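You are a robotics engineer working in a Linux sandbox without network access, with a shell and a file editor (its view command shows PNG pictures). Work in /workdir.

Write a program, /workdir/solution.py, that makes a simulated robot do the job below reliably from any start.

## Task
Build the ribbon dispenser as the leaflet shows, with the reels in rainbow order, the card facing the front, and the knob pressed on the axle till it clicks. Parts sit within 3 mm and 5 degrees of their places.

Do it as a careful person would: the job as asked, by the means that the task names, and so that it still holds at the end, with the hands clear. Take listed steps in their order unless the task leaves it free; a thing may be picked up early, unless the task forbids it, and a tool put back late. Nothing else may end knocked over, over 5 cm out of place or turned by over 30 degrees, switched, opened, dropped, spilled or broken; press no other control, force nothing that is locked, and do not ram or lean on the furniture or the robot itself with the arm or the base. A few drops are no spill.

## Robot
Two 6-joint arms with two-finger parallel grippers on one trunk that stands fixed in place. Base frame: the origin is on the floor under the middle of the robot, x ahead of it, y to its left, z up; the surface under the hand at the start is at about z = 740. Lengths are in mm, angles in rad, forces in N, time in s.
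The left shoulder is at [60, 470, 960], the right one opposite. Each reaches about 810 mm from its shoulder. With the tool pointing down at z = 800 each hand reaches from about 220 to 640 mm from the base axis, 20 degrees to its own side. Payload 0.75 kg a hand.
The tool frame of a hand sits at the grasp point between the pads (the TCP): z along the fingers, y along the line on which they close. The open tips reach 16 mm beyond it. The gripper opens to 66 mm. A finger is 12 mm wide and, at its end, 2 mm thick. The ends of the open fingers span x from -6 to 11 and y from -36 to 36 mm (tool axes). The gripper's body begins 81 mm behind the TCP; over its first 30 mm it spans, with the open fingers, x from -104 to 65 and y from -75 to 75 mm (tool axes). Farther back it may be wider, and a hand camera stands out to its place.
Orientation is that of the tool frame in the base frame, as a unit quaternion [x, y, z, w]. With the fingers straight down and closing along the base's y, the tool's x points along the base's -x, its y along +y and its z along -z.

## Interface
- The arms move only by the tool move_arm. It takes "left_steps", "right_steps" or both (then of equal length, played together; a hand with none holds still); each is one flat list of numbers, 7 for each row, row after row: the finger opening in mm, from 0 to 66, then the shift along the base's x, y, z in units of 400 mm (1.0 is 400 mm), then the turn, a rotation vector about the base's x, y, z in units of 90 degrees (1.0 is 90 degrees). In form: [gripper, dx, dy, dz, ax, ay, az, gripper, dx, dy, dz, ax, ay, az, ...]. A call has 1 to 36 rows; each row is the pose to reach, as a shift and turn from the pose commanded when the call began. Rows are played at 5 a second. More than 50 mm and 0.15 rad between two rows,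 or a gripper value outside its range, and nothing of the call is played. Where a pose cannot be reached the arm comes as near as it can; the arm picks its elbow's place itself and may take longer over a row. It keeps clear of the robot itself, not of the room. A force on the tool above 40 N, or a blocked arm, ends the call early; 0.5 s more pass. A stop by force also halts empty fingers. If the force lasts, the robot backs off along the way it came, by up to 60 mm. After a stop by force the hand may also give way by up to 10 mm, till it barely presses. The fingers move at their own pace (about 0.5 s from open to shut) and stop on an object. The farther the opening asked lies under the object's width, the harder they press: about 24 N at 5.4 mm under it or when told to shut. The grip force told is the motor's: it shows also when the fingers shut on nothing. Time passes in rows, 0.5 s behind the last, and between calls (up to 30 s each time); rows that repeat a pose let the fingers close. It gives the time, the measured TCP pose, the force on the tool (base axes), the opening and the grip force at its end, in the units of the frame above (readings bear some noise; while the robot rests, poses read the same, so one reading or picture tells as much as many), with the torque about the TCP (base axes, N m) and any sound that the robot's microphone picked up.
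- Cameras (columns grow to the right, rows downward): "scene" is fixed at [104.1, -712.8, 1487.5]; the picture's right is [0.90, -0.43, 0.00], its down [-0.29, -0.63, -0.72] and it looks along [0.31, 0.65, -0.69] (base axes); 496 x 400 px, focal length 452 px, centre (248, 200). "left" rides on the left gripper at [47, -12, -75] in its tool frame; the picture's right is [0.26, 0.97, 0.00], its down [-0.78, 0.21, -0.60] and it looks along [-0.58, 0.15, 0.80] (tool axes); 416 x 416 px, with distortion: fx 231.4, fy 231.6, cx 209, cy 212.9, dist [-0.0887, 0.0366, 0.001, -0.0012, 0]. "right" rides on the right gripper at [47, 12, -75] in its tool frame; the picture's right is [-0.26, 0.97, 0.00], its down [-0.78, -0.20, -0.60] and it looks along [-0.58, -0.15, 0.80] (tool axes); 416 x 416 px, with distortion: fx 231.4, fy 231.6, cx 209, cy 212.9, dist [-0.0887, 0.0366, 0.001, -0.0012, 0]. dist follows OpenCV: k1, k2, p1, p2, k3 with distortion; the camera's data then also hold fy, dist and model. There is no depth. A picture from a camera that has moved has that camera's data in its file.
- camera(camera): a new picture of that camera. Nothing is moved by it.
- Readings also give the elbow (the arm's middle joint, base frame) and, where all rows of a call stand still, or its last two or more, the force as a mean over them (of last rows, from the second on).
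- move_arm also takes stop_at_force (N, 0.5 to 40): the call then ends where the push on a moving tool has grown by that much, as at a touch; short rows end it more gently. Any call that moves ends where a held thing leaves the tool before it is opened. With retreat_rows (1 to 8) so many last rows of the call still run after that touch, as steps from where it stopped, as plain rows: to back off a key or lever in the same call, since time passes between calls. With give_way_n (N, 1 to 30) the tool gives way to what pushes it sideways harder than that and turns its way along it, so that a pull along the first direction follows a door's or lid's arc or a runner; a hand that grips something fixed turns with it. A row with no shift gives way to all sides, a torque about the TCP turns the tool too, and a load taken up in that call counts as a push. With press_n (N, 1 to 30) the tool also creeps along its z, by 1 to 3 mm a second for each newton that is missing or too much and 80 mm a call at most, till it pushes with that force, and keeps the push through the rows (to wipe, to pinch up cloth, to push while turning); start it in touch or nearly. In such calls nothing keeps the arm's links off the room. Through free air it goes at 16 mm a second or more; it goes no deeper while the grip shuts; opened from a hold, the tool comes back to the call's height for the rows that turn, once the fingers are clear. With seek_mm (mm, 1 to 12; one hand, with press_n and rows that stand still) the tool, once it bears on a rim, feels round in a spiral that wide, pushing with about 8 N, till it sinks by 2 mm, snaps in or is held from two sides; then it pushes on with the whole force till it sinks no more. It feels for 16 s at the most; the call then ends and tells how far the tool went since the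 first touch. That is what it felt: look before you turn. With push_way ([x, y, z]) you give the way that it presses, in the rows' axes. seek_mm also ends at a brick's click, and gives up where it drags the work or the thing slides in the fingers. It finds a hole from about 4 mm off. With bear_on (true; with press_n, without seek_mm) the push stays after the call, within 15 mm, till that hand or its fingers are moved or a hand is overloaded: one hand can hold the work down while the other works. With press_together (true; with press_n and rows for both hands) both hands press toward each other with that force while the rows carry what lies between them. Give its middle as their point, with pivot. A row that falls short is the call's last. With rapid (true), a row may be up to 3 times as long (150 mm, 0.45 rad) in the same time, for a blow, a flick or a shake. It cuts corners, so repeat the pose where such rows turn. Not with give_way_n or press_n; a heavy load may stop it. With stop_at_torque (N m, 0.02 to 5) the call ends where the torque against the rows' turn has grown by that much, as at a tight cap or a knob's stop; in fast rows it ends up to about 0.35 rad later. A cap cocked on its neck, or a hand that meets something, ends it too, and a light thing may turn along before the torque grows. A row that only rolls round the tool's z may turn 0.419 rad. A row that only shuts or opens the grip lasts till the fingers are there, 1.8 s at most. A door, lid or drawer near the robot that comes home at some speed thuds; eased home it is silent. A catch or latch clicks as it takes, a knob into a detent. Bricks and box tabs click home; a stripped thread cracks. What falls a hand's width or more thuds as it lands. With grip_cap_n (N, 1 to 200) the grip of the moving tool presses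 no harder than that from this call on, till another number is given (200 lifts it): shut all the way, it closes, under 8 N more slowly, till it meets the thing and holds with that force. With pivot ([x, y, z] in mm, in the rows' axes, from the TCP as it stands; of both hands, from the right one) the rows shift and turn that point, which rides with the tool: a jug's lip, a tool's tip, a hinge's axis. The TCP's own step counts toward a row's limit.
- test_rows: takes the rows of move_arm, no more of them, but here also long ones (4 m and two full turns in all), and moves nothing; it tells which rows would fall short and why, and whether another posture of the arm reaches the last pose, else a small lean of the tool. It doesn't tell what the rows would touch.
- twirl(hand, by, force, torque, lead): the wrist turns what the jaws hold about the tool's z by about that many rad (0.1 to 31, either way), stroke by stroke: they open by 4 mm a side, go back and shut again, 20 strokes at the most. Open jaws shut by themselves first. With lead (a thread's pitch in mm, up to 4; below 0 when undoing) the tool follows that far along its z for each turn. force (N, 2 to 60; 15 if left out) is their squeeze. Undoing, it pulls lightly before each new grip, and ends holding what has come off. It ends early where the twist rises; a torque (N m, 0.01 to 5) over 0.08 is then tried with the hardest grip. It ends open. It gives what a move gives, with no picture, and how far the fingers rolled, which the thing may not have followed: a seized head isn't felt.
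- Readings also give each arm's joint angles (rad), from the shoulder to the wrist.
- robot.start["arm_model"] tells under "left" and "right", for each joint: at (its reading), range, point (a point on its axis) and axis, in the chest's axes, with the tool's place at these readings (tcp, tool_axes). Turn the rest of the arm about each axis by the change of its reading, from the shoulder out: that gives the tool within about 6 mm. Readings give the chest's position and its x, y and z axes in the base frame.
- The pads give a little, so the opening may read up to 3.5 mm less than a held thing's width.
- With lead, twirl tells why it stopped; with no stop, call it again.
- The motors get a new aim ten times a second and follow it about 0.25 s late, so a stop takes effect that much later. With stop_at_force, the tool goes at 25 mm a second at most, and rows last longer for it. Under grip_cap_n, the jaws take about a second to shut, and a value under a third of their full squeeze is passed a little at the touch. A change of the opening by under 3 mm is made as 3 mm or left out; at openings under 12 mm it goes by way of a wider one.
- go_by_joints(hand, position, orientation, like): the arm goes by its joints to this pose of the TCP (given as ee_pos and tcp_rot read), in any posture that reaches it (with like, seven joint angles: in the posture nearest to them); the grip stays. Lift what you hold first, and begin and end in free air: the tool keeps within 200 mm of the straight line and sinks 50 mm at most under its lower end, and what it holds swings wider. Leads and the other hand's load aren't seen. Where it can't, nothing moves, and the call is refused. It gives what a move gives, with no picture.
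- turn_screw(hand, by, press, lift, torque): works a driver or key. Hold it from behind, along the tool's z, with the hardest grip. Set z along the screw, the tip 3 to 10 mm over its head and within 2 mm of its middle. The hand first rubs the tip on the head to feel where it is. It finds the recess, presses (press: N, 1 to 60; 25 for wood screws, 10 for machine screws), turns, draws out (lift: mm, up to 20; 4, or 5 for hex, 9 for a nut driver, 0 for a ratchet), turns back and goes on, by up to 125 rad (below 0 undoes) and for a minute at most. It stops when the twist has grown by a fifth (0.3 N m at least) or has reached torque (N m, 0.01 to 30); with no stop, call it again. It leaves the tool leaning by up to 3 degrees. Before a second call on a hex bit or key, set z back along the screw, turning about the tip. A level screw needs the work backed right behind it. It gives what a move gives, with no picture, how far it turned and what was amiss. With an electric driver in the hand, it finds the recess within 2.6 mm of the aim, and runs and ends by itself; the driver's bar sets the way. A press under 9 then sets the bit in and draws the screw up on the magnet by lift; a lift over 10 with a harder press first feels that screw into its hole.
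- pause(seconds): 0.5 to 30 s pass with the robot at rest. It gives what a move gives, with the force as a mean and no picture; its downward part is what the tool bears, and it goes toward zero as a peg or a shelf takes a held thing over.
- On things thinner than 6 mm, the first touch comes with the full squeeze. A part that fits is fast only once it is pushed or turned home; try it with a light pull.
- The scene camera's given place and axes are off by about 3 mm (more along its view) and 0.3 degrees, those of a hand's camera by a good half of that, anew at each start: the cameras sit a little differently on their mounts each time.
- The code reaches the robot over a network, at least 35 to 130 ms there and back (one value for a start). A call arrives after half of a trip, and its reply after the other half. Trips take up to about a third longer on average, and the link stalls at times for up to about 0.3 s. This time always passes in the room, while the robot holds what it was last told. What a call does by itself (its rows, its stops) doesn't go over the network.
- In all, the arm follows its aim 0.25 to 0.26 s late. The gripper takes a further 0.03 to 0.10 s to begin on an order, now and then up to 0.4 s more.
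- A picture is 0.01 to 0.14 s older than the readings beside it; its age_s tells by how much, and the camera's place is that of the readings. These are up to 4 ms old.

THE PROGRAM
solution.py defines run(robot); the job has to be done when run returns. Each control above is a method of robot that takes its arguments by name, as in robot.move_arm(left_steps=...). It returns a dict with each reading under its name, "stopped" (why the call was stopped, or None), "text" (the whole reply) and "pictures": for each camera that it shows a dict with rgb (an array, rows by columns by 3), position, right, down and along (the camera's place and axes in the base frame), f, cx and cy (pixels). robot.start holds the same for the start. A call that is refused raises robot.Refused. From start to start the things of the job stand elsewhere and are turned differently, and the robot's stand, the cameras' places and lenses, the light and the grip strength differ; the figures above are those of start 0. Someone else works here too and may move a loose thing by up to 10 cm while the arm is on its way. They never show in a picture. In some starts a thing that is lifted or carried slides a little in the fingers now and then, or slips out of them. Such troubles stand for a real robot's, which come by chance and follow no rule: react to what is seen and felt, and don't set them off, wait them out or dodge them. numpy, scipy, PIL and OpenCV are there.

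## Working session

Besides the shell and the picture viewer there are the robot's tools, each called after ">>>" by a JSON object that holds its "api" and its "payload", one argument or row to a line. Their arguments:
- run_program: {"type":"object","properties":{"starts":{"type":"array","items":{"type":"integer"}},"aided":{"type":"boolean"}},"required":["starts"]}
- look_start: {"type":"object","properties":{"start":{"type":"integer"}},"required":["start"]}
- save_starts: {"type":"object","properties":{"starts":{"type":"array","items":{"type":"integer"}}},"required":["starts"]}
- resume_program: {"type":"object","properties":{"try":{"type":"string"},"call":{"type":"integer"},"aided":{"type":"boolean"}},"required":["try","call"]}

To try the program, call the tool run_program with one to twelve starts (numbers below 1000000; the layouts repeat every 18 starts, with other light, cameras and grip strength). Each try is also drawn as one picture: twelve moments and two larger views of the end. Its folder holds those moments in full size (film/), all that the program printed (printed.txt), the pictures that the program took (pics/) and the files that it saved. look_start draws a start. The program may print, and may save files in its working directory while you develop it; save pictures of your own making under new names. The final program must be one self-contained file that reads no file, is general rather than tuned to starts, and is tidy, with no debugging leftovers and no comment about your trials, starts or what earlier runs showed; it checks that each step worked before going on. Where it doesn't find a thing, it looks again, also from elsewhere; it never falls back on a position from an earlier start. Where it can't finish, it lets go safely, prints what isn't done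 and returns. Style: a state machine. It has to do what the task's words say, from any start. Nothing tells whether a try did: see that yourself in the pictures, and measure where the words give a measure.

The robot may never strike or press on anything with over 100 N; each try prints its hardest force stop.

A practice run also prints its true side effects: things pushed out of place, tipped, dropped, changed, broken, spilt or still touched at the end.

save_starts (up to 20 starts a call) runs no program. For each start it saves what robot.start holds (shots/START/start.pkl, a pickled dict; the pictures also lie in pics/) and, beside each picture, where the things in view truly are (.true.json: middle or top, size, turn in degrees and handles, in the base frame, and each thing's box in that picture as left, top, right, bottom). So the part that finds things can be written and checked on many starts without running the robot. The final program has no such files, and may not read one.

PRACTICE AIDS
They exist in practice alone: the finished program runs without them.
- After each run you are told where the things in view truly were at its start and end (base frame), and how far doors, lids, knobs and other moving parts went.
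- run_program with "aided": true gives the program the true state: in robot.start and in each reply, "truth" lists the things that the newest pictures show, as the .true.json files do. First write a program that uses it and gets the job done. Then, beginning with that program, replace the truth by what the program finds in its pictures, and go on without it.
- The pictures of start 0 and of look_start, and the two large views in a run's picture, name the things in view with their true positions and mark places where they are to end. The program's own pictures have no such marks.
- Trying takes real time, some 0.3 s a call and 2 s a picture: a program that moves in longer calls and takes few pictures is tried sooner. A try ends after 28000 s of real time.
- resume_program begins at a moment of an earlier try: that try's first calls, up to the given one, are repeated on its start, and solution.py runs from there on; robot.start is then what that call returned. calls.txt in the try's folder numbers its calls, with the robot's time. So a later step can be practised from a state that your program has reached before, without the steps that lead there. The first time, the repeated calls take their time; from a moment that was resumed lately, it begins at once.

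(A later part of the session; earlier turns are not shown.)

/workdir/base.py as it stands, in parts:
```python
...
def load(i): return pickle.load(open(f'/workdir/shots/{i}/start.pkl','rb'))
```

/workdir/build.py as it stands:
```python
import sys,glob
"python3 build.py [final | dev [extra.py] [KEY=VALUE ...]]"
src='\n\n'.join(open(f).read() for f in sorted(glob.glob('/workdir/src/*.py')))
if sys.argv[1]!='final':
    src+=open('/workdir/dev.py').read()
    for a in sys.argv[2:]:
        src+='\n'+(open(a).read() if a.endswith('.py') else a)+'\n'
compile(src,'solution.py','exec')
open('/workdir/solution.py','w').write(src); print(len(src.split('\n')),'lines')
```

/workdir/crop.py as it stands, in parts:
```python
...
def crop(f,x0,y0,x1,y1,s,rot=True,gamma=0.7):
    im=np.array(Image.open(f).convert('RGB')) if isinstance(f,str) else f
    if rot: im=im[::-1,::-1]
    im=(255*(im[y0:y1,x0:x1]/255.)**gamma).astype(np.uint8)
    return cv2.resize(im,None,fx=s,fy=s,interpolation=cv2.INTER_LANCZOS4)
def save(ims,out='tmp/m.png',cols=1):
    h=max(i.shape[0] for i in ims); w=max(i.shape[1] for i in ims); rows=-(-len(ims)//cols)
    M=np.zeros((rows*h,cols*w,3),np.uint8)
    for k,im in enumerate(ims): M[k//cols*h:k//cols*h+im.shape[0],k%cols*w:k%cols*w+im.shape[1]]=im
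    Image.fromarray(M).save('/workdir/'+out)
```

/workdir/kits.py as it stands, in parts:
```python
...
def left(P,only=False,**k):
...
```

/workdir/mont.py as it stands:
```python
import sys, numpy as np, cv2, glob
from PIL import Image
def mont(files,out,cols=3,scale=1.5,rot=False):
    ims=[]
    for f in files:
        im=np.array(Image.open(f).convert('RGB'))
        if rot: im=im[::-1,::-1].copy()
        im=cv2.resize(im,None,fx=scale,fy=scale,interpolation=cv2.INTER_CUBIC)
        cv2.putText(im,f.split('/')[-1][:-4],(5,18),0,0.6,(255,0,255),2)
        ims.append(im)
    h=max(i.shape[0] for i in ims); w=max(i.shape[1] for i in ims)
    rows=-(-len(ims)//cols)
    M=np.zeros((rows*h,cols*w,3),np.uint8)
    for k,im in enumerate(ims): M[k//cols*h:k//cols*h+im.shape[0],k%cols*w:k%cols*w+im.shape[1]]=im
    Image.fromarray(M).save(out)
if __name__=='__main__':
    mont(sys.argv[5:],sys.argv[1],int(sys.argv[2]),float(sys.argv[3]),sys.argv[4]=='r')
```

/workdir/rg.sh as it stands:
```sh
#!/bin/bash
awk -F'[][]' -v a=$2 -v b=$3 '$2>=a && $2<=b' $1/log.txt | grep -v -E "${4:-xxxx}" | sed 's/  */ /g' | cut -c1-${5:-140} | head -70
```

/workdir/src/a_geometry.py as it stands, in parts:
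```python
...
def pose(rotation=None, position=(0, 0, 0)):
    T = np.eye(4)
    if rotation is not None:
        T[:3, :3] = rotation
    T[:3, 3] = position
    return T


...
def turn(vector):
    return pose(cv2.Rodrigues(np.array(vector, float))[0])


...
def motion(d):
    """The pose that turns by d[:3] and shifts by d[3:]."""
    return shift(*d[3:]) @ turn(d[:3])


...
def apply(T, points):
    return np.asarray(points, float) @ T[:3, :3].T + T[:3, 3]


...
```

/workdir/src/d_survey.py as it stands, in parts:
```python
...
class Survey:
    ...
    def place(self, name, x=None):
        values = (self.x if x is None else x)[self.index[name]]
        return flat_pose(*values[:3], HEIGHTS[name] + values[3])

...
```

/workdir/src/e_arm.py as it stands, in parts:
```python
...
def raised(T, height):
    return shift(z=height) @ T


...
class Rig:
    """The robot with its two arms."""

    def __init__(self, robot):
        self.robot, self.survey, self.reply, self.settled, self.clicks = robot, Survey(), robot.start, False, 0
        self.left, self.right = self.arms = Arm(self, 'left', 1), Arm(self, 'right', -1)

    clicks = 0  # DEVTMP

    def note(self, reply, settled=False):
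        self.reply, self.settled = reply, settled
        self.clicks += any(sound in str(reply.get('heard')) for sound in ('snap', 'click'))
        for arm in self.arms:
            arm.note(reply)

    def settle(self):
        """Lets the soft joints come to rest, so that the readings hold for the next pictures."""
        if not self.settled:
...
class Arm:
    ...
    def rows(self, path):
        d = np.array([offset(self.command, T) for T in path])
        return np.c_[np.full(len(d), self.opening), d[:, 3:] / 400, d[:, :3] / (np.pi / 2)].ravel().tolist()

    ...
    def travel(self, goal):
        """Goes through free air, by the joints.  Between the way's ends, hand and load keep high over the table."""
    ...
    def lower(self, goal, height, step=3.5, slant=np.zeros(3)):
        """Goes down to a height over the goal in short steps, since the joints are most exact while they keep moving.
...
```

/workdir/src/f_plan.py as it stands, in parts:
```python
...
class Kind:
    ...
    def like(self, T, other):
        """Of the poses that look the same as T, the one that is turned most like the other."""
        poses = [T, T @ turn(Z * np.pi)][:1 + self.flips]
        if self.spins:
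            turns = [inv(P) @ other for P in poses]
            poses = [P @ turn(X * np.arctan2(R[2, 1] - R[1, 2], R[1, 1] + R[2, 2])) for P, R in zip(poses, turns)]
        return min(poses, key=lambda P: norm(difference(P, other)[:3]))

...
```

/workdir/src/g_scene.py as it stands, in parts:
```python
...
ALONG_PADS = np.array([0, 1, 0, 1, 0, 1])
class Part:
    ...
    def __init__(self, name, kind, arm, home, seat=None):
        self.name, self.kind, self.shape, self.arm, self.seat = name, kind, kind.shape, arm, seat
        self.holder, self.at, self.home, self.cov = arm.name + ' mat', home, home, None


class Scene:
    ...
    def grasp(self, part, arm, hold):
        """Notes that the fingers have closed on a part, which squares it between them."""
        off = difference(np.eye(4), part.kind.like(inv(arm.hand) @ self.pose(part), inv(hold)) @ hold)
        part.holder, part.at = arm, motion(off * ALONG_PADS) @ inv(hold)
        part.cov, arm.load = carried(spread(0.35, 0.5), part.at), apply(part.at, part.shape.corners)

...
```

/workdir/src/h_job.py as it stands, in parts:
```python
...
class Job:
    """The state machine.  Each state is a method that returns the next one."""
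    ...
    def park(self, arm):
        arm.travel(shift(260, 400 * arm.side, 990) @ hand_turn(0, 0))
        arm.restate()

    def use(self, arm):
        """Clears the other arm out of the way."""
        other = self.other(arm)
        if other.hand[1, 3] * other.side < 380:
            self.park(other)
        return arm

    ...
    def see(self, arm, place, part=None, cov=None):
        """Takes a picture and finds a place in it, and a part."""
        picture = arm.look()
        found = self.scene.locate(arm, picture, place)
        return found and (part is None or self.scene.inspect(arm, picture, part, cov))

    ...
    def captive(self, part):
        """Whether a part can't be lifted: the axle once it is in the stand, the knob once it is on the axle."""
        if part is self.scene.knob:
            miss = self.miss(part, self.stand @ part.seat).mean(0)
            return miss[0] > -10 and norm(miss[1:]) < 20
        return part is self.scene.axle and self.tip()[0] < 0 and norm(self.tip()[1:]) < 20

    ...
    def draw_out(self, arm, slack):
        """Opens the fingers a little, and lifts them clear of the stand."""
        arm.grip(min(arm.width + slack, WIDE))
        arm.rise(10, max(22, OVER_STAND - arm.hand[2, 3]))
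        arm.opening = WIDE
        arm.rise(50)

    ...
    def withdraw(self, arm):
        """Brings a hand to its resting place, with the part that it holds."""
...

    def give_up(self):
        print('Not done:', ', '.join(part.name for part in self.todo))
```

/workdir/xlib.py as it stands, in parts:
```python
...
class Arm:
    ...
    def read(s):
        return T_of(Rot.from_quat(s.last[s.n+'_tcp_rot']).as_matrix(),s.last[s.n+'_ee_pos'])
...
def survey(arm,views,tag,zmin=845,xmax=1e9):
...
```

View /workdir/tmp/m.png

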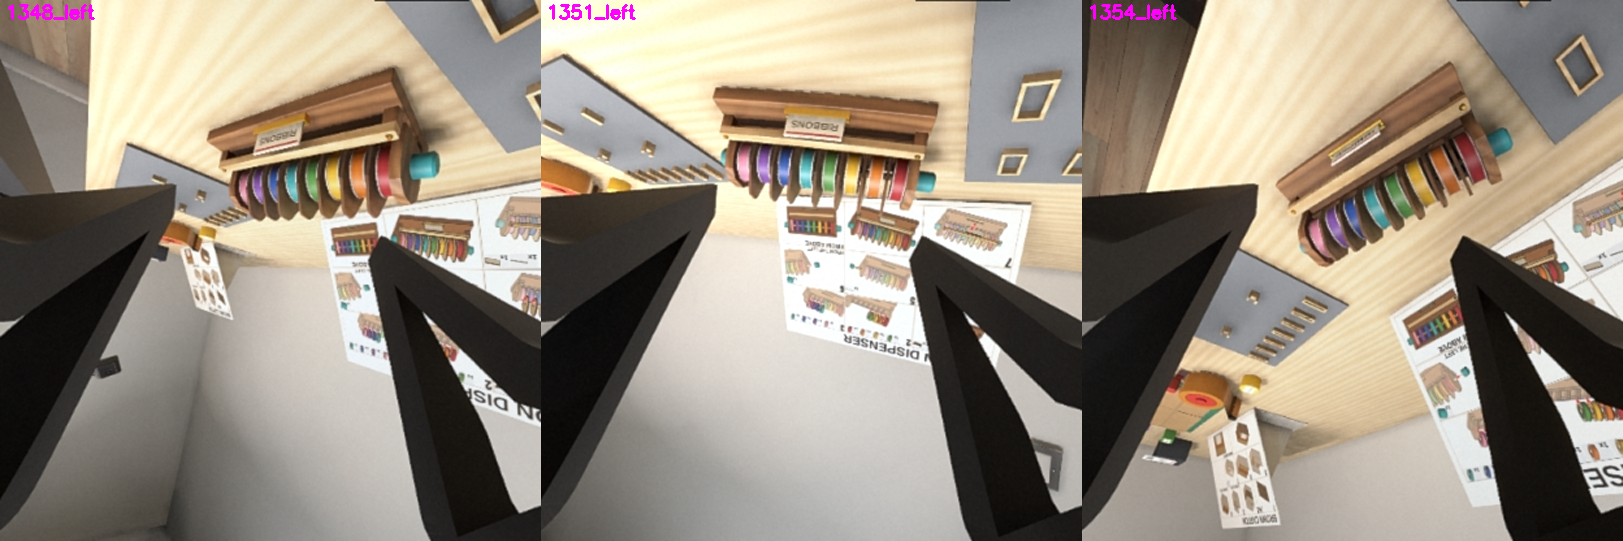

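```bash
cd /workdir && python3 - <<'E'
s=open('src/h_job.py').read()
a=s.index("    def give_up(self):")
s=s[:a]+'''    def set_down(self, part):
        """Lets go of a part where it is if the stand bears it, and else where it came from."""
        arm, mat = part.arm, part.arm.name + ' mat'
        if not self.captive(part):
            def goal():
                home = self.survey.place(mat) @ part.home
                return part.kind.like(home, home @ part.taken @ part.at) @ inv(part.at)

            self.use(arm).travel(raised(goal(), 60))
            self.see(arm, mat)
            arm.lower(goal(), 0, 5)
        self.draw_out(arm, part.kind.slack)
        part.holder, part.at = mat, part.home

    def give_up(self):
        """Puts down what is in hand, clears the hands and tells what is left."""
        part = self.todo[0]
        for arm in self.rig.arms:
            try:
                self.withdraw(arm)
                if part.holder is arm:
                    self.set_down(part)
                    self.park(arm)
            except (Trouble, self.rig.robot.Refused) as trouble:
                print(f'The {arm.name} hand is not clear: {trouble}.')
        print('Not done:', ', '.join(part.name for part in self.todo) + '.')


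def run(robot):
    job = Job(robot)
    job.run(job.look_around)
'''
open('src/h_job.py','w').write(s)
def sub(f, a, b):
    s=open(f).read(); assert s.count(a)==1, (f, a, s.count(a)); open(f,'w').write(s.replace(a,b))
sub('src/g_scene.py',"self.holder, self.at, self.home, self.cov = arm.name + ' mat', home, home, None","self.holder, self.at, self.home, self.cov, self.taken = arm.name + ' mat', home, home, None, None")
sub('src/g_scene.py',"        part.holder, part.at = arm, motion(off * ALONG_PADS) @ inv(hold)","        part.holder, part.at, part.taken = arm, motion(off * ALONG_PADS) @ inv(hold), hold")
sub('src/e_arm.py',"    clicks = 0  # DEVTMP\n\n","")
E
cp -r src src_bak2; python3 build.py dev; df -h /workdir | tail -1; du -sh runs
```

```text
1811 lines
/dev/vda        252G  3.5G   78G   5% /
1.1G	runs
```

>>> {"api": "run_program", "payload": {
  "starts": [19,20,21,22]
}}

```text
start 19: the program ran to its end; ended at 1463 s after 1216 calls; force stops 0; side effects: none; picture: runs/033_start19/film.png
truly, at the start (base frame, mm): ribbon stand middle [499.0, -89.0, 776.0], turned -166.0 degrees; ribbon reel middle [586.0, 207.0, 772.0], turned 180.0 degrees; ribbon reel middle [490.0, 148.0, 772.0], turned 180.0 degrees; ribbon reel middle [585.0, 87.0, 772.0], turned 180.0 degrees; ribbon reel middle [491.0, 268.0, 772.0], turned 180.0 degrees; ribbon reel middle [490.0, 88.0, 772.0], turned 180.0 degrees; ribbon reel middle [585.0, 147.0, 772.0], turned 180.0 degrees; ribbon reel middle [491.0, 208.0, 772.0], turned 180.0 degrees; ribbon reel middle [586.0, 267.0, 772.0], turned 180.0 degrees; plywood divider middle [563.0, -259.0, 782.0], turned 0.0 degrees; plywood divider middle [563.0, -297.0, 782.0], turned 0.0 degrees; plywood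 divider middle [563.0, -335.0, 782.0], turned 0.0 degrees; plywood divider middle [562.0, -373.0, 782.0], turned 0.0 degrees; plywood divider middle [562.0, -411.0, 782.0], turned 0.0 degrees; plywood divider middle [562.0, -449.0, 782.0], turned 0.0 degrees; plywood divider middle [562.0, -487.0, 782.0], turned 0.0 degrees
truly, at the end (base frame, mm): ribbon stand middle [557.0, -49.0, 776.0], turned -167.0 degrees; ribbon reel middle [647.0, -48.0, 780.0], turned -77.0 degrees; ribbon reel middle [623.0, -54.0, 781.0], turned -77.0 degrees; ribbon reel middle [599.0, -61.0, 780.0], turned -76.0 degrees; ribbon reel middle [575.0, -66.0, 781.0], turned -77.0 degrees; ribbon reel middle [549.0, -71.0, 780.0], turned -77.0 degrees; ribbon reel middle [525.0, -77.0, 781.0], turned -77.0 degrees; ribbon reel middle [500.0, -82.0, 780.0], turned -77.0 degrees; ribbon reel middle [477.0, -89.0, 780.0], turned -77.0 degrees; plywood divider middle [633.0, -53.0, 791.0], turned 103.0 degrees; plywood divider middle [611.0, -58.0, 790.0], turned 103.0 degrees; plywood divider middle [586.0, -64.0, 790.0], turned 103.0 degrees; plywood divider middle [562.0, -69.0, 790.0], turned 103.0 degrees; plywood divider middle [537.0, -75.0, 790.0], turned 103.0 degrees; plywood divider middle [513.0, -80.0, 790.0], turned 103.0 degrees; plywood divider middle [488.0, -85.0, 790.0], turned 103.0 degrees
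Trouble: the axle does not sit right.
Trouble: the axle is not where it was.
Trouble: the axle is not where it was.
Trouble: the axle is not where it was.
Trouble: the axle is not where it was.
Trouble: the axle is not where it was.
Not done: axle, knob, guide bar, card.
calls 1216 sim 1462 s, real 652 s

start 20: the program ran to its end; ended at 1644 s after 1369 calls; force stops 0; side effects: none; picture: runs/033_start20/film.png
truly, at the start (base frame, mm): ribbon stand middle [435.0, -125.0, 776.0], turned -22.0 degrees; ribbon reel middle [526.0, 210.0, 772.0], turned -180.0 degrees; ribbon reel middle [431.0, 150.0, 772.0], turned -180.0 degrees; ribbon reel middle [526.0, 90.0, 772.0], turned -180.0 degrees; ribbon reel middle [431.0, 270.0, 772.0], turned -180.0 degrees; ribbon reel middle [431.0, 90.0, 772.0], turned -180.0 degrees; ribbon reel middle [526.0, 150.0, 772.0], turned -180.0 degrees; ribbon reel middle [431.0, 210.0, 772.0], turned -180.0 degrees; ribbon reel middle [526.0, 270.0, 772.0], turned -180.0 degrees; plywood divider middle [520.0, -281.0, 782.0], turned 3.0 degrees; plywood divider middle [522.0, -319.0, 782.0], turned 3.0 degrees; plywood divider middle [524.0, -357.0, 782.0], turned 3.0 degrees; plywood divider middle [526.0, -395.0, 782.0], turned 3.0 degrees; plywood divider middle [528.0, -433.0, 782.0], turned 3.0 degrees; plywood divider middle [530.0, -470.0, 782.0], turned 3.0 degrees; plywood divider middle [531.0, -508.0, 782.0], turned 3.0 degrees
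truly, at the end (base frame, mm): ribbon stand middle [408.0, -93.0, 776.0], turned -71.0 degrees; ribbon reel middle [399.0, -3.0, 781.0], turned -161.0 degrees; ribbon reel middle [406.0, -27.0, 781.0], turned -161.0 degrees; ribbon reel middle [415.0, -51.0, 781.0], turned -161.0 degrees; ribbon reel middle [423.0, -75.0, 781.0], turned -161.0 degrees; ribbon reel middle [432.0, -98.0, 781.0], turned -161.0 degrees; ribbon reel middle [440.0, -121.0, 781.0], turned -161.0 degrees; ribbon reel middle [448.0, -145.0, 781.0], turned -161.0 degrees; ribbon reel middle [457.0, -169.0, 781.0], turned -161.0 degrees; plywood divider middle [403.0, -15.0, 790.0], turned 19.0 degrees; plywood divider middle [411.0, -39.0, 790.0], turned 19.0 degrees; plywood divider middle [419.0, -63.0, 790.0], turned 19.0 degrees; plywood divider middle [428.0, -86.0, 790.0], turned 19.0 degrees; plywood divider middle [436.0, -110.0, 790.0], turned 19.0 degrees; plywood divider middle [444.0, -134.0, 790.0], turned -161.0 degrees; plywood divider middle [452.0, -157.0, 790.0], turned -161.0 degrees
Trouble: the left arm was stopped.
The dispenser is built.
calls 1369 sim 1644 s, real 822 s

start 21: the program ran to its end; ended at 1780 s after 1408 calls; force stops 1, the hardest at 40 N; side effects: none; picture: runs/033_start21/film.png
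truly, at the start (base frame, mm): ribbon stand middle [503.0, -90.0, 776.0], turned -154.0 degrees; ribbon reel middle [572.0, 221.0, 772.0], turned -178.0 degrees; ribbon reel middle [479.0, 157.0, 772.0], turned -178.0 degrees; ribbon reel middle [577.0, 101.0, 772.0], turned -178.0 degrees; ribbon reel middle [475.0, 277.0, 772.0], turned -178.0 degrees; ribbon reel middle [482.0, 97.0, 772.0], turned -178.0 degrees; ribbon reel middle [574.0, 161.0, 772.0], turned -178.0 degrees; ribbon reel middle [477.0, 217.0, 772.0], turned -178.0 degrees; ribbon reel middle [570.0, 281.0, 772.0], turned -178.0 degrees; plywood divider middle [578.0, -244.0, 782.0], turned -2.0 degrees; plywood divider middle [577.0, -282.0, 782.0], turned -2.0 degrees; plywood divider middle [576.0, -320.0, 782.0], turned -2.0 degrees; plywood divider middle [574.0, -358.0, 782.0], turned -2.0 degrees; plywood divider middle [573.0, -396.0, 782.0], turned -2.0 degrees; plywood divider middle [571.0, -434.0, 782.0], turned -2.0 degrees; plywood divider middle [570.0, -472.0, 782.0], turned -2.0 degrees
truly, at the end (base frame, mm): ribbon stand middle [423.0, -81.0, 776.0], turned -100.0 degrees; ribbon reel middle [454.0, -23.0, 781.0], turned -11.0 degrees; ribbon reel middle [450.0, -47.0, 781.0], turned -10.0 degrees; ribbon reel middle [445.0, -72.0, 781.0], turned -10.0 degrees; ribbon reel middle [443.0, -96.0, 780.0], turned -10.0 degrees; ribbon reel middle [428.0, -170.0, 781.0], turned -10.0 degrees; plywood divider middle [458.0, -10.0, 790.0], turned 169.0 degrees; plywood divider middle [453.0, -35.0, 790.0], turned 169.0 degrees; plywood divider middle [449.0, -60.0, 790.0], turned 169.0 degrees; plywood divider middle [444.0, -84.0, 790.0], turned 170.0 degrees; plywood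 divider middle [439.0, -109.0, 790.0], turned 170.0 degrees; plywood divider middle [435.0, -133.0, 790.0], turned 170.0 degrees; plywood divider middle [430.0, -158.0, 790.0], turned -11.0 degrees; axle rod middle [443.0, -88.0, 780.0], turned 169.0 degrees; guide bar middle [399.0, -76.0, 773.0], turned -100.0 degrees; name card middle [377.0, -72.0, 769.0], turned -100.0 degrees
Trouble: the right arm was stopped on its way.
The dispenser is built.
calls 1408 sim 1780 s, real 847 s

start 22: the program ran to its end; ended at 414 s after 268 calls; force stops 0; side effects: none; picture: runs/033_start22/film.png
truly, at the start (base frame, mm): ribbon stand middle [540.0, -135.0, 776.0], turned -82.0 degrees; ribbon reel middle [572.0, 173.0, 772.0], turned -180.0 degrees; ribbon reel middle [477.0, 113.0, 772.0], turned -180.0 degrees; ribbon reel middle [573.0, 53.0, 772.0], turned -180.0 degrees; ribbon reel middle [476.0, 233.0, 772.0], turned -180.0 degrees; ribbon reel middle [478.0, 53.0, 772.0], turned -180.0 degrees; ribbon reel middle [572.0, 113.0, 772.0], turned -180.0 degrees; ribbon reel middle [477.0, 173.0, 772.0], turned -180.0 degrees; ribbon reel middle [571.0, 233.0, 772.0], turned -180.0 degrees; plywood divider middle [578.0, -310.0, 782.0], turned 3.0 degrees; plywood divider middle [581.0, -348.0, 782.0], turned 3.0 degrees; plywood divider middle [583.0, -386.0, 782.0], turned 3.0 degrees; plywood divider middle [585.0, -424.0, 782.0], turned 3.0 degrees; plywood divider middle [587.0, -462.0, 782.0], turned 3.0 degrees; plywood divider middle [589.0, -500.0, 782.0], turned 3.0 degrees; plywood divider middle [591.0, -538.0, 782.0], turned 3.0 degrees
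truly, at the end (base frame, mm): ribbon stand middle [414.0, -127.0, 776.0], turned -99.0 degrees; ribbon reel middle [450.0, -44.0, 780.0], turned -9.0 degrees; ribbon reel middle [475.0, 89.0, 759.0], turned 99.0 degrees; ribbon reel middle [572.0, 54.0, 772.0], turned -179.0 degrees; ribbon reel middle [476.0, 234.0, 772.0], turned -180.0 degrees; ribbon reel middle [477.0, 54.0, 772.0], turned -179.0 degrees; ribbon reel middle [572.0, 114.0, 773.0], turned -180.0 degrees; ribbon reel middle [476.0, 174.0, 772.0], turned -179.0 degrees; ribbon reel middle [571.0, 234.0, 772.0], turned -180.0 degrees; plywood divider middle [578.0, -310.0, 782.0], turned 3.0 degrees; plywood divider middle [581.0, -348.0, 782.0], turned 3.0 degrees; plywood divider middle [583.0, -386.0, 782.0], turned 3.0 degrees; plywood divider middle [585.0, -424.0, 782.0], turned 3.0 degrees; plywood divider middle [587.0, -462.0, 782.0], turned 3.0 degrees; plywood divider middle [589.0, -500.0, 782.0], turned 3.0 degrees; plywood divider middle [591.0, -538.0, 782.0], turned 3.0 degrees
Trouble: the left arm was stopped.
Trouble: the orange reel is not where it was.
Trouble: the orange reel is not where it was.
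Trouble: the orange reel is not where it was.
Trouble: the orange reel is not where it was.
Trouble: the orange reel is not where it was.
Not done: orange reel, yellow reel, green reel, teal reel, blue reel, purple reel, pink reel, divider 1, divider 2, divider 3, divider 4, divider 5, divider 6, divider 7, axle, knob, guide bar, card.
calls 268 sim 414 s, real 167 s
```

```bash
cd /workdir; for s in 19 20 21 22; do echo "== $s"; grep -E "REPLY|===== (drag)|TROUBLE|SWEEP" runs/033_start$s/log.txt | sed 's/  */ /g' | cut -c1-170 | head -24; done
```

```text
== 19
[54] ===== drag_stand red reel t=102 real 45
[406] ===== drag_stand purple reel t=494 real 237
[485] SWEEP 5 [-2.9 2.6 9.8]
[488] SWEEP 9 [-2.1 2.1 9.7]
[942] ===== drag_stand axle t=1104 real 520
[1004] REPLY move_arm | right hand out of reach, approached as far as the arm can: row 1 (row 1: the arm would meet the robot's body; short by 6.0 mm and 0.0 rad)
[1005] REPLY move_arm | right hand out of reach, approached as far as the arm can: row 1 (row 1: the arm would meet the robot's body; short by 10.0 mm and 0.0 rad)
[1009] REPLY move_arm | right hand out of reach, approached as far as the arm can: row 1 (row 1: the arm would meet the robot's body; short by 12.0 mm and 0.0 rad)
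[1010] REPLY move_arm | right hand out of reach, approached as far as the arm can: row 1 (row 1: the arm would meet the robot's body; short by 11.0 mm and 0.017 rad)
[1011] REPLY move_arm | right hand out of reach, approached as far as the arm can: row 1 (row 1: the arm would meet the robot's body; short by 11.0 mm and 0.017 rad)
[1012] REPLY move_arm | right hand out of reach, approached as far as the arm can: row 1 (row 1: the arm would meet the robot's body; short by 11.0 mm and 0.017 rad)
[1013] REPLY move_arm | right hand out of reach, approached as far as the arm can: row 1 (row 1: the arm would meet the robot's body; short by 12.0 mm and 0.017 rad)
[1014] REPLY move_arm | right hand out of reach, approached as far as the arm can: row 1 (row 1: the arm would meet the robot's body; short by 11.0 mm and 0.017 rad)
[1015] REPLY move_arm | right hand out of reach, approached as far as the arm can: row 1 (row 1: the arm would meet the robot's body; short by 10.0 mm and 0.017 rad)
[1066] REPLY move_arm | right hand out of reach, approached as far as the arm can: row 33 (row 33: the arm is stretched; short by 13.0 mm and 0.017 rad)
[1067] REPLY move_arm | right hand out of reach, approached as far as the arm can: row 1 (row 1: the arm is stretched; short by 9.0 mm and 0.017 rad)
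[1077] REPLY move_arm | right hand out of reach, approached as far as the arm can: row 6 (row 6: the arm is stretched; short by 9.0 mm and 0.07 rad)
[1082] TROUBLE the axle does not sit right
[1104] TROUBLE the axle is not where it was
[1130] TROUBLE the axle is not where it was
[1156] TROUBLE the axle is not where it was
[1182] TROUBLE the axle is not where it was
[1208] TROUBLE the axle is not where it was
== 20
[210] ===== drag_stand green reel t=286 real 146
[916] ===== drag_stand axle t=1121 real 536
[1156] REPLY move_arm | heard: snap
[1282] REPLY move_arm stopped in row 4 (left hand): the held thing left the tool; the commanded pose is now the measured o | 
[1282] TROUBLE the left arm was stopped
== 21
[54] ===== drag_stand red reel t=108 real 46
[246] ===== drag_stand green reel t=340 real 164
[282] ===== drag_stand green reel t=390 real 189
[440] REPLY move_arm stopped in row 17 (right hand): the force on the tool passed its limit at 40 N (the readings are fro | 
[440] TROUBLE the right arm was stopped on its way
[1005] ===== drag_stand axle t=1298 real 586
[1172] ===== drag_stand knob t=1474 real 687
[1270] REPLY move_arm | heard: snap
[1391] SWEEP 5 [1.1 1.4 7.2]
[1394] SWEEP 9 [ 2.9 -0.1 6.8]
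== 22
[54] ===== drag_stand red reel t=109 real 46
[150] REPLY move_arm stopped in row 3 (left hand): the held thing left the tool; the commanded pose is now the measured o | 
[150] TROUBLE the left arm was stopped
[176] TROUBLE the orange reel is not where it was
[198] TROUBLE the orange reel is not where it was
[220] TROUBLE the orange reel is not where it was
[242] TROUBLE the orange reel is not where it was
[264] TROUBLE the orange reel is not where it was
```

```bash
cd /workdir && ./rg.sh runs/033_start22 145 152 "xxx" 200; echo; ./rg.sh runs/033_start20 1279 1285 "xxx" 200; ./rg.sh runs/033_start20 1300 1325 "glide|travel" 150 | head -20;  python3 - <<'E'
import pickle
for s,c in ((22,150),(20,1282)):
    r=pickle.load(open(f'/workdir/runs/033_start{s}/rec.pkl','rb'))
    print([l for l in r[c-1][3]['text'].split('\n') if l.startswith(('stopped','heard','left_grip','left_finger','t:'))])
E
```

```text
[145] glide left by [-0.5 -0.2 -5.3] err [-0.3 1.5 -2.6] r[0.2 0.2 0. ] lead [ 1.4 -2.2 5.5] F [-4.5 6.5 2. ] w 33.9
[146] glide left by [ 0.3 -1.5 -2. ] err [1.1 0.1 0.4] r[ 0. -0.2 0.1] lead [ 0.3 -1.5 3.7] F [ 2.6 -2.2 3.7] w 33.9
[147] glide left by [-1.1 -0.1 -5. ] err [ 0.8 -0. 1. ] r[ 0. -0.4 0.2] lead [ 0.2 -1.4 2.9] F [ 2.5 -0.9 3.1] w 33.9
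[148] grip left 0 -> 13.3 25.2 hand moved [-0.4 0. -0.9] r[ 0.1 0.1 -0.3]
[149] glide left by [ 0. 0. 10.] err [-2.8 1.4 -9. ] r[0.4 0.7 0.1] lead [ 5.8 -5.4 28.6] F [ 7.8 -7.6 -5.5] w 13.3
[150] REPLY move_arm stopped in row 3 (left hand): the held thing left the tool; the commanded pose is now the measured o | 
[150] TROUBLE the left arm was stopped
[150] ===== recover orange reel t=228 real 102
[151] grip left 6.0 -> 6.1 0.0 hand moved [-0.1 0.1 -0.1] r[ 0. -0. 0.]
[152] glide left by [ 0. 0. 10.] err [-0.5 0.7 0.5] r[0.2 0.1 0.2] lead [ 3.1 -3.4 18.2] F [-1.9 1.1 -5.5] w 6.1

[1279] glide left by [ 0.6 -0.3 -3.6] err [-0.7 -0.1 1.6] r[-0. -0.1 -0.1] lead [ 1.4 -3.5 5.3] F [-5.5 8.7 5.6] w 0.7
[1279] DOWN card [-0.1 -0.7 0.1]
[1279] ===== let_go card t=1526 real 774
[1280] grip left 6.7 -> 8.3 18.5 hand moved [-0.2 1.4 -4.7] r[0.3 0.3 0. ]
[1281] glide left by [ 0. 0. 10.] err [ -0.5 1.6 -10.1] r[ 0.5 0.3 -0. ] lead [ 3.6 -8.8 36.8] F [ 6.7 -10.4 -7.5] w 8.3
[1282] REPLY move_arm stopped in row 4 (left hand): the held thing left the tool; the commanded pose is now the measured o | 
[1282] TROUBLE the left arm was stopped
[1282] ===== recover card t=1530 real 779
[1283] grip left 13.6 -> 13.7 0.2 hand moved [-0.6 1. -0.6] r[0.3 0.2 0. ]
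[1284] glide left by [ 0. 0. 10.] err [-1. 1. -0.4] r[ 0.4 0.3 -0. ] lead [ 3.1 -4.4 22.5] F [-1.1 0.3 -5.1] w 13.7
[1285] glide left by [ 1. -1. 25.3] err [-0.2 0.6 -0.6] r[ 0.1 0.1 -0. ] lead [ 2.4 -3.9 22.9] F [ 0.1 0.3 -5.9] w 13.7
[1303] fit RIGHT_MAT score 0.96 n 361 moved [ 1. -0.7 -0.3] r[-0. -0. -0.1] sd [0.3 0.4 0.4] r[0.1 0.1 0.1] 0.03s
[1305] ===== choose card t=1568 real 790
[1305] ===== take card t=1568 real 790
[1308] fit STAND score 0.89 n 370 moved [-0.8 -0.8 0.2] r[0. 0. 0.1] sd [0.3 0.1 0.3] r[0.1 0.1 0.1] 0.05s
[1308] fit CARD score 0.95 n 91 moved [ 0.4 -0. 0.1] r[-0.5 -0. -0.2] sd [1. 0.4 1.1] r[0.8 1.2 0.3] 0.02s
[1311] fit STAND score 0.84 n 229 moved [ 0.1 -0.1 0.3] r[ 0. 0. -0.1] sd [0.3 0.1 0.3] r[0.1 0.1 0.1] 0.04s
[1311] fit CARD score 0.97 n 78 moved [-0. 0.2 -0.1] r[ 0.4 -0.5 -0.1] sd [1. 0.4 1. ] r[0.7 1.1 0.2] 0.02s
[1319] grip left 0 -> 0.7 25.2 hand moved [-0.3 -0.5 0. ] r[-0.1 0. -0.6]
[1324] fit CARD score 0.78 n 47 moved [-0.4 0.1 -0.2] r[ 0.1 0.5 -0.1] sd [0.9 0.1 0.8] r[0.3 1. 0.3] 0.10s
[1324] ===== choose card t=1590 real 799
[1324] ===== put card t=1590 real 799
['t: 227.6', 'left_grip_width: 0.0', 'left_finger_force: 19.9', 'stopped in row 3 (left hand): the held thing left the tool; the commanded pose is now the measured one']
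['t: 1530.3', 'left_grip_width: 7.6', 'left_finger_force: 0.1', 'stopped in row 4 (left hand): the held thing left the tool; the commanded pose is now the measured one']
```

```bash
cd /workdir && ls runs/033_start22/ov | grep -E "^017[0-9]" ; python3 mont.py tmp/m.png 3 0.6 3 $(ls runs/033_start22/ov/017[2-6]* | head -3)
```

```text
0171_47_RIGHT_MAT.jpg
0176_48_STAND.jpg
0176_49_REEL.jpg
```

View /workdir/tmp/m.png

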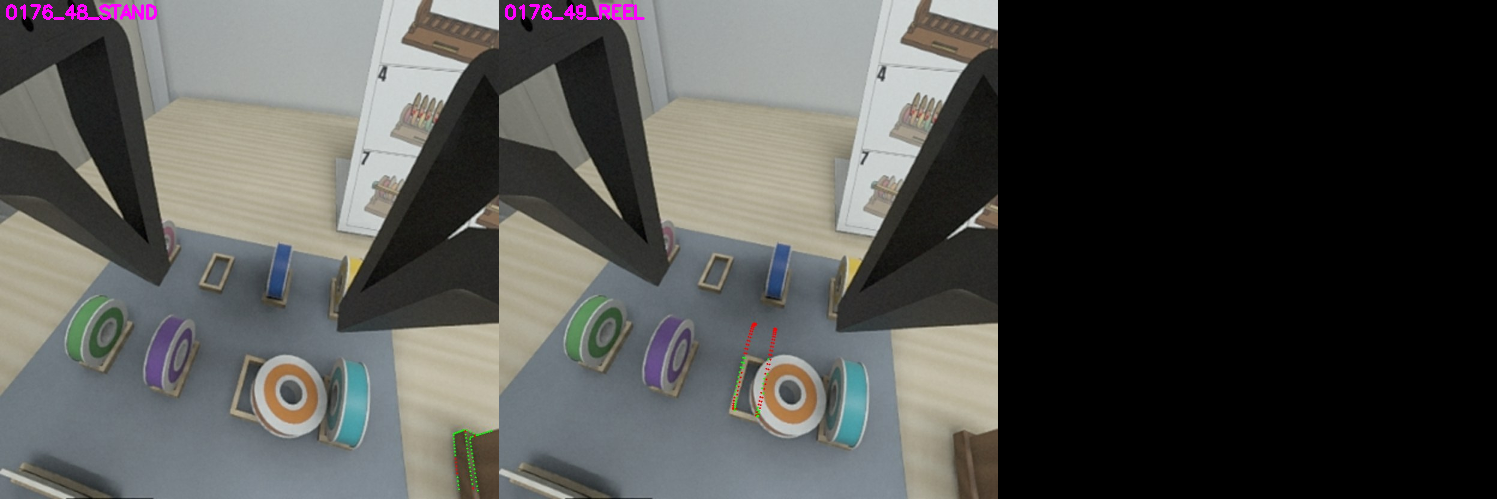

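```bash
cd /workdir && ./rg.sh runs/033_start19 985 1082 "fit |REPLY" 150 | cut -c1-125 | head -64; echo; ./rg.sh runs/033_start21 432 441 "fit " 200
```

```text
[985] glide right by [ 0.6 -0.3 -4.6] err [-1.6 0.7 -1.3] r[ 0.3 0.3 -0.2] lead [ 5.3 -0.7 3.7] F [-6.2 1.7 2.7] w 42.0
[986] glide right by [ 1.6 -0.7 -3.7] err [-1.9 0.7 -0.7] r[0.1 0.4 0.1] lead [ 6.3 -1.1 3.7] F [-7.8 1.4 3.6] w 42.0
[987] grip right 0 -> 20.7 21.8 hand moved [ 1.7 -0.7 -0.1] r[-0.1 -0.5 0.3]
[988] glide right by [ 0. 0. 10.] err [-0.5 -1.2 -3.2] r[-0.3 0.3 -0. ] lead [10.5 -0.8 18.8] F [-2.8 1.5 -6.7] w 20.7
[989] glide right by [ 0.5 1.2 18.2] err [2.6 0.2 0.7] r[ 0. -0.9 -0. ] lead [ 7.2 -1.2 16.9] F [ 4.6 -0.2 -5. ] w 20.7
[990] glide right by [-2.6 -0.2 4.3] err [-1.4 0.3 -1.8] r[0.1 0.3 0.1] lead [ 8.7 -1.4 18.8] F [-1.6 1.2 -6.5] w 20.7
[992] ===== choose axle t=1162 real 549
[992] ===== thread axle t=1162 real 549
[993] travel right [ 205.5 -150.8 834.8] margin 25 err [ 0. -0.1 0.9] r[-0.1 0.3 -0.1]
[994] travel left [399.5 26.3 948.5] margin 33 err [ -2.3 5.6 -11.4] r[1.2 1.1 0.2]
[997] travel left [505.1 60.3 948.5] margin 28 err [ -2.9 1.9 -11.5] r[1. 0.9 0.1]
[1002] glide right by [ 0.2 1.7 -11.8] err [-0.2 -0.4 0. ] r[ 0.2 -0.1 -0.2] lead [ 0. 0.4 -0.9] F [1.5 2.3 4.3] w 20.7
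[1003] glide right by [ 0.2 0.4 -11.9] err [-0.4 0.3 1.4] r[0.4 0. 0. ] lead [ 0.3 0.1 -2.3] F [0.6 4. 5. ] w 20.7
[1004] glide right by [ 0.4 -0.3 -13.3] err [-0.3 0.1 13.2] r[0.4 0. 0. ] lead [ 0.7 0.1 -14.9] F [0.8 3.2 6.2] w 20.7
[1005] glide right by [ 11. 2.4 -36.9] err [-11. -2.5 36.8] r[0.4 0. 0. ] lead [ 11.9 2.6 -38.3] F [0.9 2.4 5.4] w 20.7
[1009] glide right by [ 21.2 5.5 -35.2] err [-21. -5.6 35.1] r[ 0.5 -0.4 0. ] lead [ 28.5 2.7 -76.7] F [0.7 2.6 6.1] w 20.7
[1009] TIP [30.8 0.7 37.4]
[1010] glide right by [ 22.9 6.1 -35.1] err [-22.8 -6.1 35. ] r[ 0.5 -0.4 0. ] lead [ 42.3 -3.1 -118. ] F [1.3 2.3 6.5] w 20.
[1010] TIP [30.7 0.8 37.3]
[1011] glide right by [ 24.3 6.4 -35. ] err [-24.3 -6.5 34.9] r[ 0.5 -0.4 0. ] lead [ 51.8 -15.1 -161.4] F [0.9 2.8 5.1] w 20
[1011] TIP [30.7 0.8 37.2]
[1012] glide right by [ 25.3 6.7 -34.9] err [-25.3 -6.7 34.9] r[ 0.5 -0.4 0. ] lead [ 66.8 -46.2 -203. ] F [2.3 2.1 6.7] w 20
[1012] TIP [30.7 0.8 37.2]
[1013] glide right by [ 25.8 6.8 -34.9] err [-25.8 -6.9 34.8] r[ 0.5 -0.4 0. ] lead [ 75.7 -82.4 -244. ] F [2.4 2. 5.5] w 20.
[1013] TIP [30.7 0.9 37.1]
[1014] glide right by [ 26.3 7.1 -34.8] err [-26.3 -7.1 34.8] r[ 0.5 -0.4 0. ] lead [ 77.2 -121.9 -284. ] F [1.3 1.6 6.4] w 2
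[1014] TIP [30.7 0.9 37.1]
[1015] glide right by [ 26.7 7.2 -34.8] err [-26.7 -7.2 34.8] r[ 0.5 -0.4 0. ] lead [ 82.6 -150.8 -312. ] F [1.8 2.9 6. ] w 2
[1015] TIP [30.7 0.9 37.1]
[1016] glide right by [ 27.2 7.3 -34.8] err [ 4.1 -7.8 32.7] r[ 2.1 -2.8 -0.7] lead [ 85.1 -150.4 -310.6] F [-0.8 1.5 4.2] w 
[1016] TIP [ 0.9 11.7 45.4]
[1017] glide right by [ -0.7 8.6 -32.7] err [20.1 -1.2 29.8] r[ 3.2 -4.2 -1.5] lead [ 87.4 -145. -307.1] F [-3.2 -6.4 3.4] w 
[1018] glide right by [-17.2 1.9 -29.8] err [20.9 10. 30.8] r[ 3.8 -4.5 -1.3] lead [ 87.5 -146.1 -307.5] F [-2.1 -6.3 1.7] w 
[1019] glide right by [-18. -9.3 -30.8] err [11.5 6.2 28.4] r[ 2.7 -3.2 -1.7] lead [ 86.9 -145.7 -305.6] F [-0.5 -6.8 1.6] w 
[1022] TIP 7 [-19.4 2.9 44. ] stand [559. -46.9 742.1] r[ -0. -0. -166.8]
[1023] glide right by [ 6. -3.2 -28.4] err [11.1 -3.4 28.2] r[ 2.3 -3.4 -1.4] lead [ 86.8 -145.8 -304.9] F [-0.4 0.3 -0.1] w 
[1024] glide right by [ -5.2 4.7 -28.2] err [18.3 4.3 32.2] r[ 3.2 -4.1 -0.8] lead [ 87.7 -145.8 -307.3] F [-3.7 -7.2 1.9] w 
[1025] glide right by [-12.4 -2.9 -32.2] err [16.3 8.3 33. ] r[ 3.7 -3.5 -1.5] lead [ 86.7 -146.1 -307.6] F [-3.8 -8.1 1.6] w
[1028] TIP 37.40805931918163 [-53.9 1.9 51.1] stand [559.1 -46.9 742.1] r[ -0. -0. -166.9]
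[1029] glide right by [ 5.8 -3.4 -33. ] err [15. 3.4 34.3] r[ 4.6 -4.5 -1.3] lead [ 88.4 -145.8 -306.5] F [-4.8 -7.2 3.3] w 2
[1030] glide right by [ -9.2 -2. -34.3] err [21. 13.5 38.6] r[ 5.1 -4.2 -0.6] lead [ 88.3 -146.7 -308. ] F [-4.7 -7. 1.5] w 2
[1031] glide right by [-15.1 -12.1 -38.6] err [11.3 13.5 37. ] r[ 5.1 -3.3 -0.6] lead [ 87.8 -145.9 -306.8] F [-4.6 -8.1 2.4]
[1034] TIP 71.88403318791256 [-84.9 -8.1 55. ] stand [559.2 -46.9 742.1] r[ -0. -0. -167.]
[1035] glide right by [ 7.2 -9. -37.1] err [16.3 10.1 40.4] r[ 5.6 -4. -0.4] lead [ 88.6 -146.1 -305.1] F [-4.8 -7.2 3. ] w 2
[1036] glide right by [-10.4 -8.8 -40.4] err [15.2 15.7 43.6] r[ 6. -3.9 0.2] lead [ 88.7 -147.3 -305.5] F [-4.1 -8.4 0.9] w 
[1037] glide right by [ -9.4 -14.4 -43.6] err [11.3 13.9 44.2] r[ 5.4 -3. -0.4] lead [ 88.4 -146.7 -304.6] F [-4.1 -8. 1.9] w
[1040] TIP 102.87610502869845 [-116.5 -9.2 64. ] stand [559.2 -47.1 742.1] r[ -0. -0. -167.]
[1041] glide right by [ 7.1 -9.8 -44.1] err [18. 9.6 51.8] r[ 5.8 -4.7 -0.1] lead [ 88.7 -144.7 -304.3] F [-6.4 -7.7 1.7] w 2
[1042] glide right by [-12.1 -8.3 -51.8] err [16.7 18.6 56.7] r[ 6.6 -4.5 -0.2] lead [ 88.7 -146.2 -305.2] F [-5.9 -8.7 1.2] 
[1043] glide right by [-10.8 -17.3 -56.7] err [10.4 16.5 56.6] r[ 6. -3.4 0.4] lead [ 88.8 -146.5 -304.5] F [-6.5 -8. -0.3] w
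[1046] TIP 134.520239133939 [-147.6 -14.3 72.4] stand [559. -47.2 742.1] r[ -0. -0. -167.]
[1047] glide right by [ 8.2 -12.3 -56.9] err [16.1 11.6 65.5] r[ 6. -4.8 0.3] lead [ 90. -145. -304.1] F [-5.7 -7.2 2. ] w 20
[1048] glide right by [-10.3 -10.3 -65.5] err [18.5 19.6 70.6] r[ 7.1 -5.4 -0.1] lead [ 89. -147. -304.4] F [-6.1 -8.7 0.4] w
[1049] glide right by [-12.6 -18.2 -70.6] err [13.7 17.6 70.8] r[ 7. -5. -0.1] lead [ 87.9 -147.1 -304. ] F [-6.8 -9.6 0.7] w
[1052] TIP 165.58506011724472 [-181.4 -11.8 96.9] stand [558.8 -47.4 742.1] r[ -0. -0. -167.]
[1053] glide right by [ 7.2 -13.1 -71.2] err [21.6 12.8 84.1] r[ 7.7 -6.1 -0.2] lead [ 88.7 -144.5 -303. ] F [-7.3 -7.5 0.8] 
[1054] glide right by [-15.8 -11.5 -84.1] err [21.4 21.4 90. ] r[ 8.2 -6.5 0.3] lead [ 86.7 -145.7 -303.5] F [-7. -9.8 -0.2] 
[1055] glide right by [-15.5 -20.1 -90. ] err [14.6 18.9 90.3] r[ 7.4 -5.8 0.1] lead [ 86.4 -145.7 -303.4] F [ -7.3 -10. -0.4
[1058] TIP 199.35864577894822 [-215.1 -13.1 120.1] stand [558.8 -47.2 742.1] r[ -0. -0. -166.9]
[1059] glide right by [ 6.9 -14.3 -90.6] err [ 23.5 18.2 107.7] r[ 8.7 -8. 0.3] lead [ 88.3 -147.2 -302.5] F [-8.6 -9. -0.9] 
[1060] glide right by [ -18.7 -17.1 -107.7] err [ 20. 20.1 111.3] r[ 9.1 -7.7 0.1] lead [ 86.9 -146.5 -303.2] F [ -8.1 -10.6 
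[1061] glide right by [ -20. -20.1 -111.3] err [ 16.1 19.7 110.1] r[ 8.4 -7. -0.2] lead [ 86.7 -146.3 -303.5] F [-8.9 -9.6 -0
[1064] TIP 226.0 [-242.4 -13. 144.9] stand [558.9 -47.4 742.1] r[ -0. -0. -167.]
[1064] ===== let_go axle t=1227 real 584

[432] glide left by [ 2.3 -0.2 -3.5] err [-2.6 0.1 -1.5] r[0.2 0.5 0. ] lead [ 4.9 -2.5 7.3] F [-8.2 6. 2.2] w 34.0
[433] grip left 0 -> 13.3 26.6 hand moved [ 0.7 -0.7 0.1] r[-0.2 -0.1 0.1]
[434] glide left by [ 0. 0. 10.] err [ -2. 0.9 -10.1] r[0.4 0.4 0.3] lead [ 8.3 -5.2 32.8] F [ 3.9 -2.1 -4.9] w 13.3
[435] glide left by [ 2. -0.9 25.1] err [-2.6 0.5 -7. ] r[ 0.2 0.6 -0.5] lead [ 9.2 -4.8 35.9] F [-2. 1.2 -6.5] w 13.3
[436] glide left by [ 2.6 -0.5 57. ] err [0.8 1. 0.1] r[ 0.2 -0. 0.5] lead [ 5.4 -3.5 35.8] F [-1.6 1.4 -6.1] w 13.3
[438] ===== choose blue reel t=579 real 268
[438] ===== put blue reel t=579 real 268
[439] travel left [418. -54.6 867. ] margin 33 err [-1. 2.5 -5.4] r[0.7 0.3 0.2]
[440] REPLY move_arm stopped in row 17 (right hand): the force on the tool passed its limit at 40 N (the readings are fro | 
[440] TROUBLE the right arm was stopped on its way
[440] ===== recover blue reel t=588 real 272
[441] glide left by [ 0. 0. 10.] err [ 12.2 14.8 -12.5] r[ 2.3 -3.2 -5. ] lead [ -9.2 -18.5 37.2] F [ 3.4 -5.3 -4.9] w 13.3
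```

```bash
cd /workdir && python3 - <<'E'
import pickle,numpy as np
np.set_printoptions(suppress=True,precision=0,linewidth=200)
exec(open('src/a_geometry.py').read())
r=pickle.load(open('runs/033_start21/rec.pkl','rb'))
for c in r[437:441]:
    d=c[3]; print(c[0],c[1],d['stopped'])
    for n in ('left','right'):
        T=pose(Rotation.from_quat(d[n+'_tcp_rot']).as_matrix(),d[n+'_ee_pos'])
        print('  ',n,'tcp',T[:3,3],'wrist',apply(T,-Z*200),'elbow',d[n+'_elbow'],'x',np.round(T[:3,0]*10),'F',d[n+'_wrist_force'])
k=r[439][2]; rows=np.array(k['right_steps']).reshape(-1,7); C=r[438][3]['_cmd']['right']
print(len(rows)); 
for row in rows[[12,14,16,-1]]: print(C[:3,3]+row[1:4]*400)
E
grep -E "drag_stand|search" runs/033_start21/log.txt | head; ./rg.sh runs/033_start21 246 320 "fit |glide" 120 | head -20; ls runs/033_start21/film
```

```text
438 camera None
[7]   search left left mat True [528.8 195.6 740.  -86.5] 3.74s
[7]   search left stand True [ 511.9  -83.4  741.5 -152.4] 1.71s
[12]   search right right mat True [ 576.7 -358.7  740.   -92.3] 1.92s
[54] ===== drag_stand red reel t=108 real 46
[246] ===== drag_stand green reel t=340 real 164
[282] ===== drag_stand green reel t=390 real 189
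[1005] ===== drag_stand axle t=1298 real 586
[1172] ===== drag_stand knob t=1474 real 687
[246] SEATED yellow reel right [[99 40]]
[246] ===== choose green reel t=340 real 164
[246] ===== drag_stand green reel t=340 real 164
[247] travel left [260. 400. 990.] margin 80 err [ 1.3 -0.2 -4.1] r[ 0.6 0.7 -0.1]
[249] travel right [ 489.5 -178.5 881.3] margin 15 err [-1.1 -2.5 -7.2] r[-0.5 0.8 0.1]
[263] grip right 0 -> 59.7 27.3 hand moved [ 0.3 -0.2 -0.1] r[-0. -0. 0.]
[276] grip right 66.0 -> 66.0 0.1 hand moved [-0.6 -0.6 0.3] r[-0.2 0.2 0.3]
[282] ===== choose green reel t=390 real 189
[282] ===== drag_stand green reel t=390 real 189
[283] travel right [ 366.4 -106.6 881.3] margin 59 err [ 0.1 -1. -2.2] r[-0.2 0.2 -0.2]
[296] grip right 0 -> 59.8 27.6 hand moved [ 0.3 0.4 -0.4] r[ 0.2 -0. -0. ]
[303] grip right 66.0 -> 66.0 0.1 hand moved [ 0. -0. -0.1] r[-0. -0. -0.]
[309] ===== choose green reel t=420 real 201
[309] ===== take green reel t=420 real 201
[310] travel right [ 260. -400. 990.] margin 80 err [ 0.6 1.4 -3.8] r[-0.2 1.4 0. ]
[312] travel left [472.9 277.4 862.9] margin 147 err [-5.3 3.9 -5.2] r[0.4 1.3 0. ]
00_0s.png
01_60s.png
02_112s.png
03_182s.png
04_284s.png
05_437s.png
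06_600s.png
07_780s.png
08_961s.png
09_1186s.png
10_1459s.png
11_1780s.pngTraceback (most recent call last):
  File "<stdin>", line 8, in <module>
KeyError: 'left_tcp_rot'
```

```bash
cd /workdir && python3 - <<'E'
import pickle,numpy as np
np.set_printoptions(suppress=True,precision=0,linewidth=200)
exec(open('src/a_geometry.py').read())
r=pickle.load(open('runs/033_start21/rec.pkl','rb'))
for c in r[438:441]:
    d=c[3]; print(c[0],c[1],d['stopped'])
    for n in ('left','right'):
        T=pose(Rotation.from_quat(d[n+'_tcp_rot']).as_matrix(),d[n+'_ee_pos'])
        print('  ',n,'tcp',T[:3,3],'wrist',apply(T,-Z*200),'elbow',d[n+'_elbow'],'x',np.round(T[:3,0]*10),'F',d[n+'_wrist_force'])
k=r[439][2]; rows=np.array(k['right_steps']).reshape(-1,7); C=r[438][3]['_cmd']['right']
print(len(rows)); 
for row in rows[[12,14,16,-1]]:
    T=pose(turn(row[4:]*np.pi/2)[:3,:3]@C[:3,:3],C[:3,3]+row[1:4]*400); print(T[:3,3],'wrist',apply(T,-Z*200),'x',np.round(T[:3,0]*10))
E
python3 - <<'E'
from PIL import Image
im=Image.open('/workdir/runs/033_start21/film.png'); im.crop((0,0,1280,600)).save('/workdir/tmp/m.png')
E
```

```text
439 move_arm None
   left tcp [412. -48. 874.] wrist [ 402.   45. 1051.] elbow [220.0, 271.1, 1128.1] x [-1.  9. -5.] F [3.8, -3.2, 4.5]
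   right tcp [ 261. -402. 1002.] wrist [ 265. -397. 1201.] elbow [-13.0, -496.1, 1256.0] x [-10.  -0.   0.] F [2.7, 1.9, -0.5]
440 move_arm stopped in row 17 (right hand): the force on the tool passed its limit at 40 N (the readings are from after the stop) (hand on the other arm); the commanded pose is now the measured one
   left tcp [428. -29. 858.] wrist [ 415.   55. 1038.] elbow [228.0, 274.0, 1123.9] x [ 0.  9. -4.] F [0.1, 0.6, -0.1]
   right tcp [324. -38. 942.] wrist [ 205.   57. 1072.] elbow [127.0, -226.2, 1132.2] x [-6.  3. -8.] F [2.5, 17.0, -0.5]
441 move_arm None
   left tcp [440. -15. 855.] wrist [ 424.   63. 1039.] elbow [232.0, 277.9, 1124.0] x [ 1.  9. -4.] F [3.4, -5.3, -4.9]
   right tcp [326. -40. 940.] wrist [ 209.   55. 1071.] elbow [128.9, -226.9, 1132.9] x [-6.  3. -7.] F [0.6, 2.2, -3.1]
18
[325. -57. 969.] wrist [ 219.   25. 1118.] x [-7.  2. -6.]
[293. -12. 950.] wrist [ 168.   65. 1087.] x [-6.  2. -7.]
[263.  18. 934.] wrist [ 125.   88. 1061.] x [-6.  3. -8.]
[263.  18. 934.] wrist [ 125.   88. 1061.] x [-6.  3. -8.]
```

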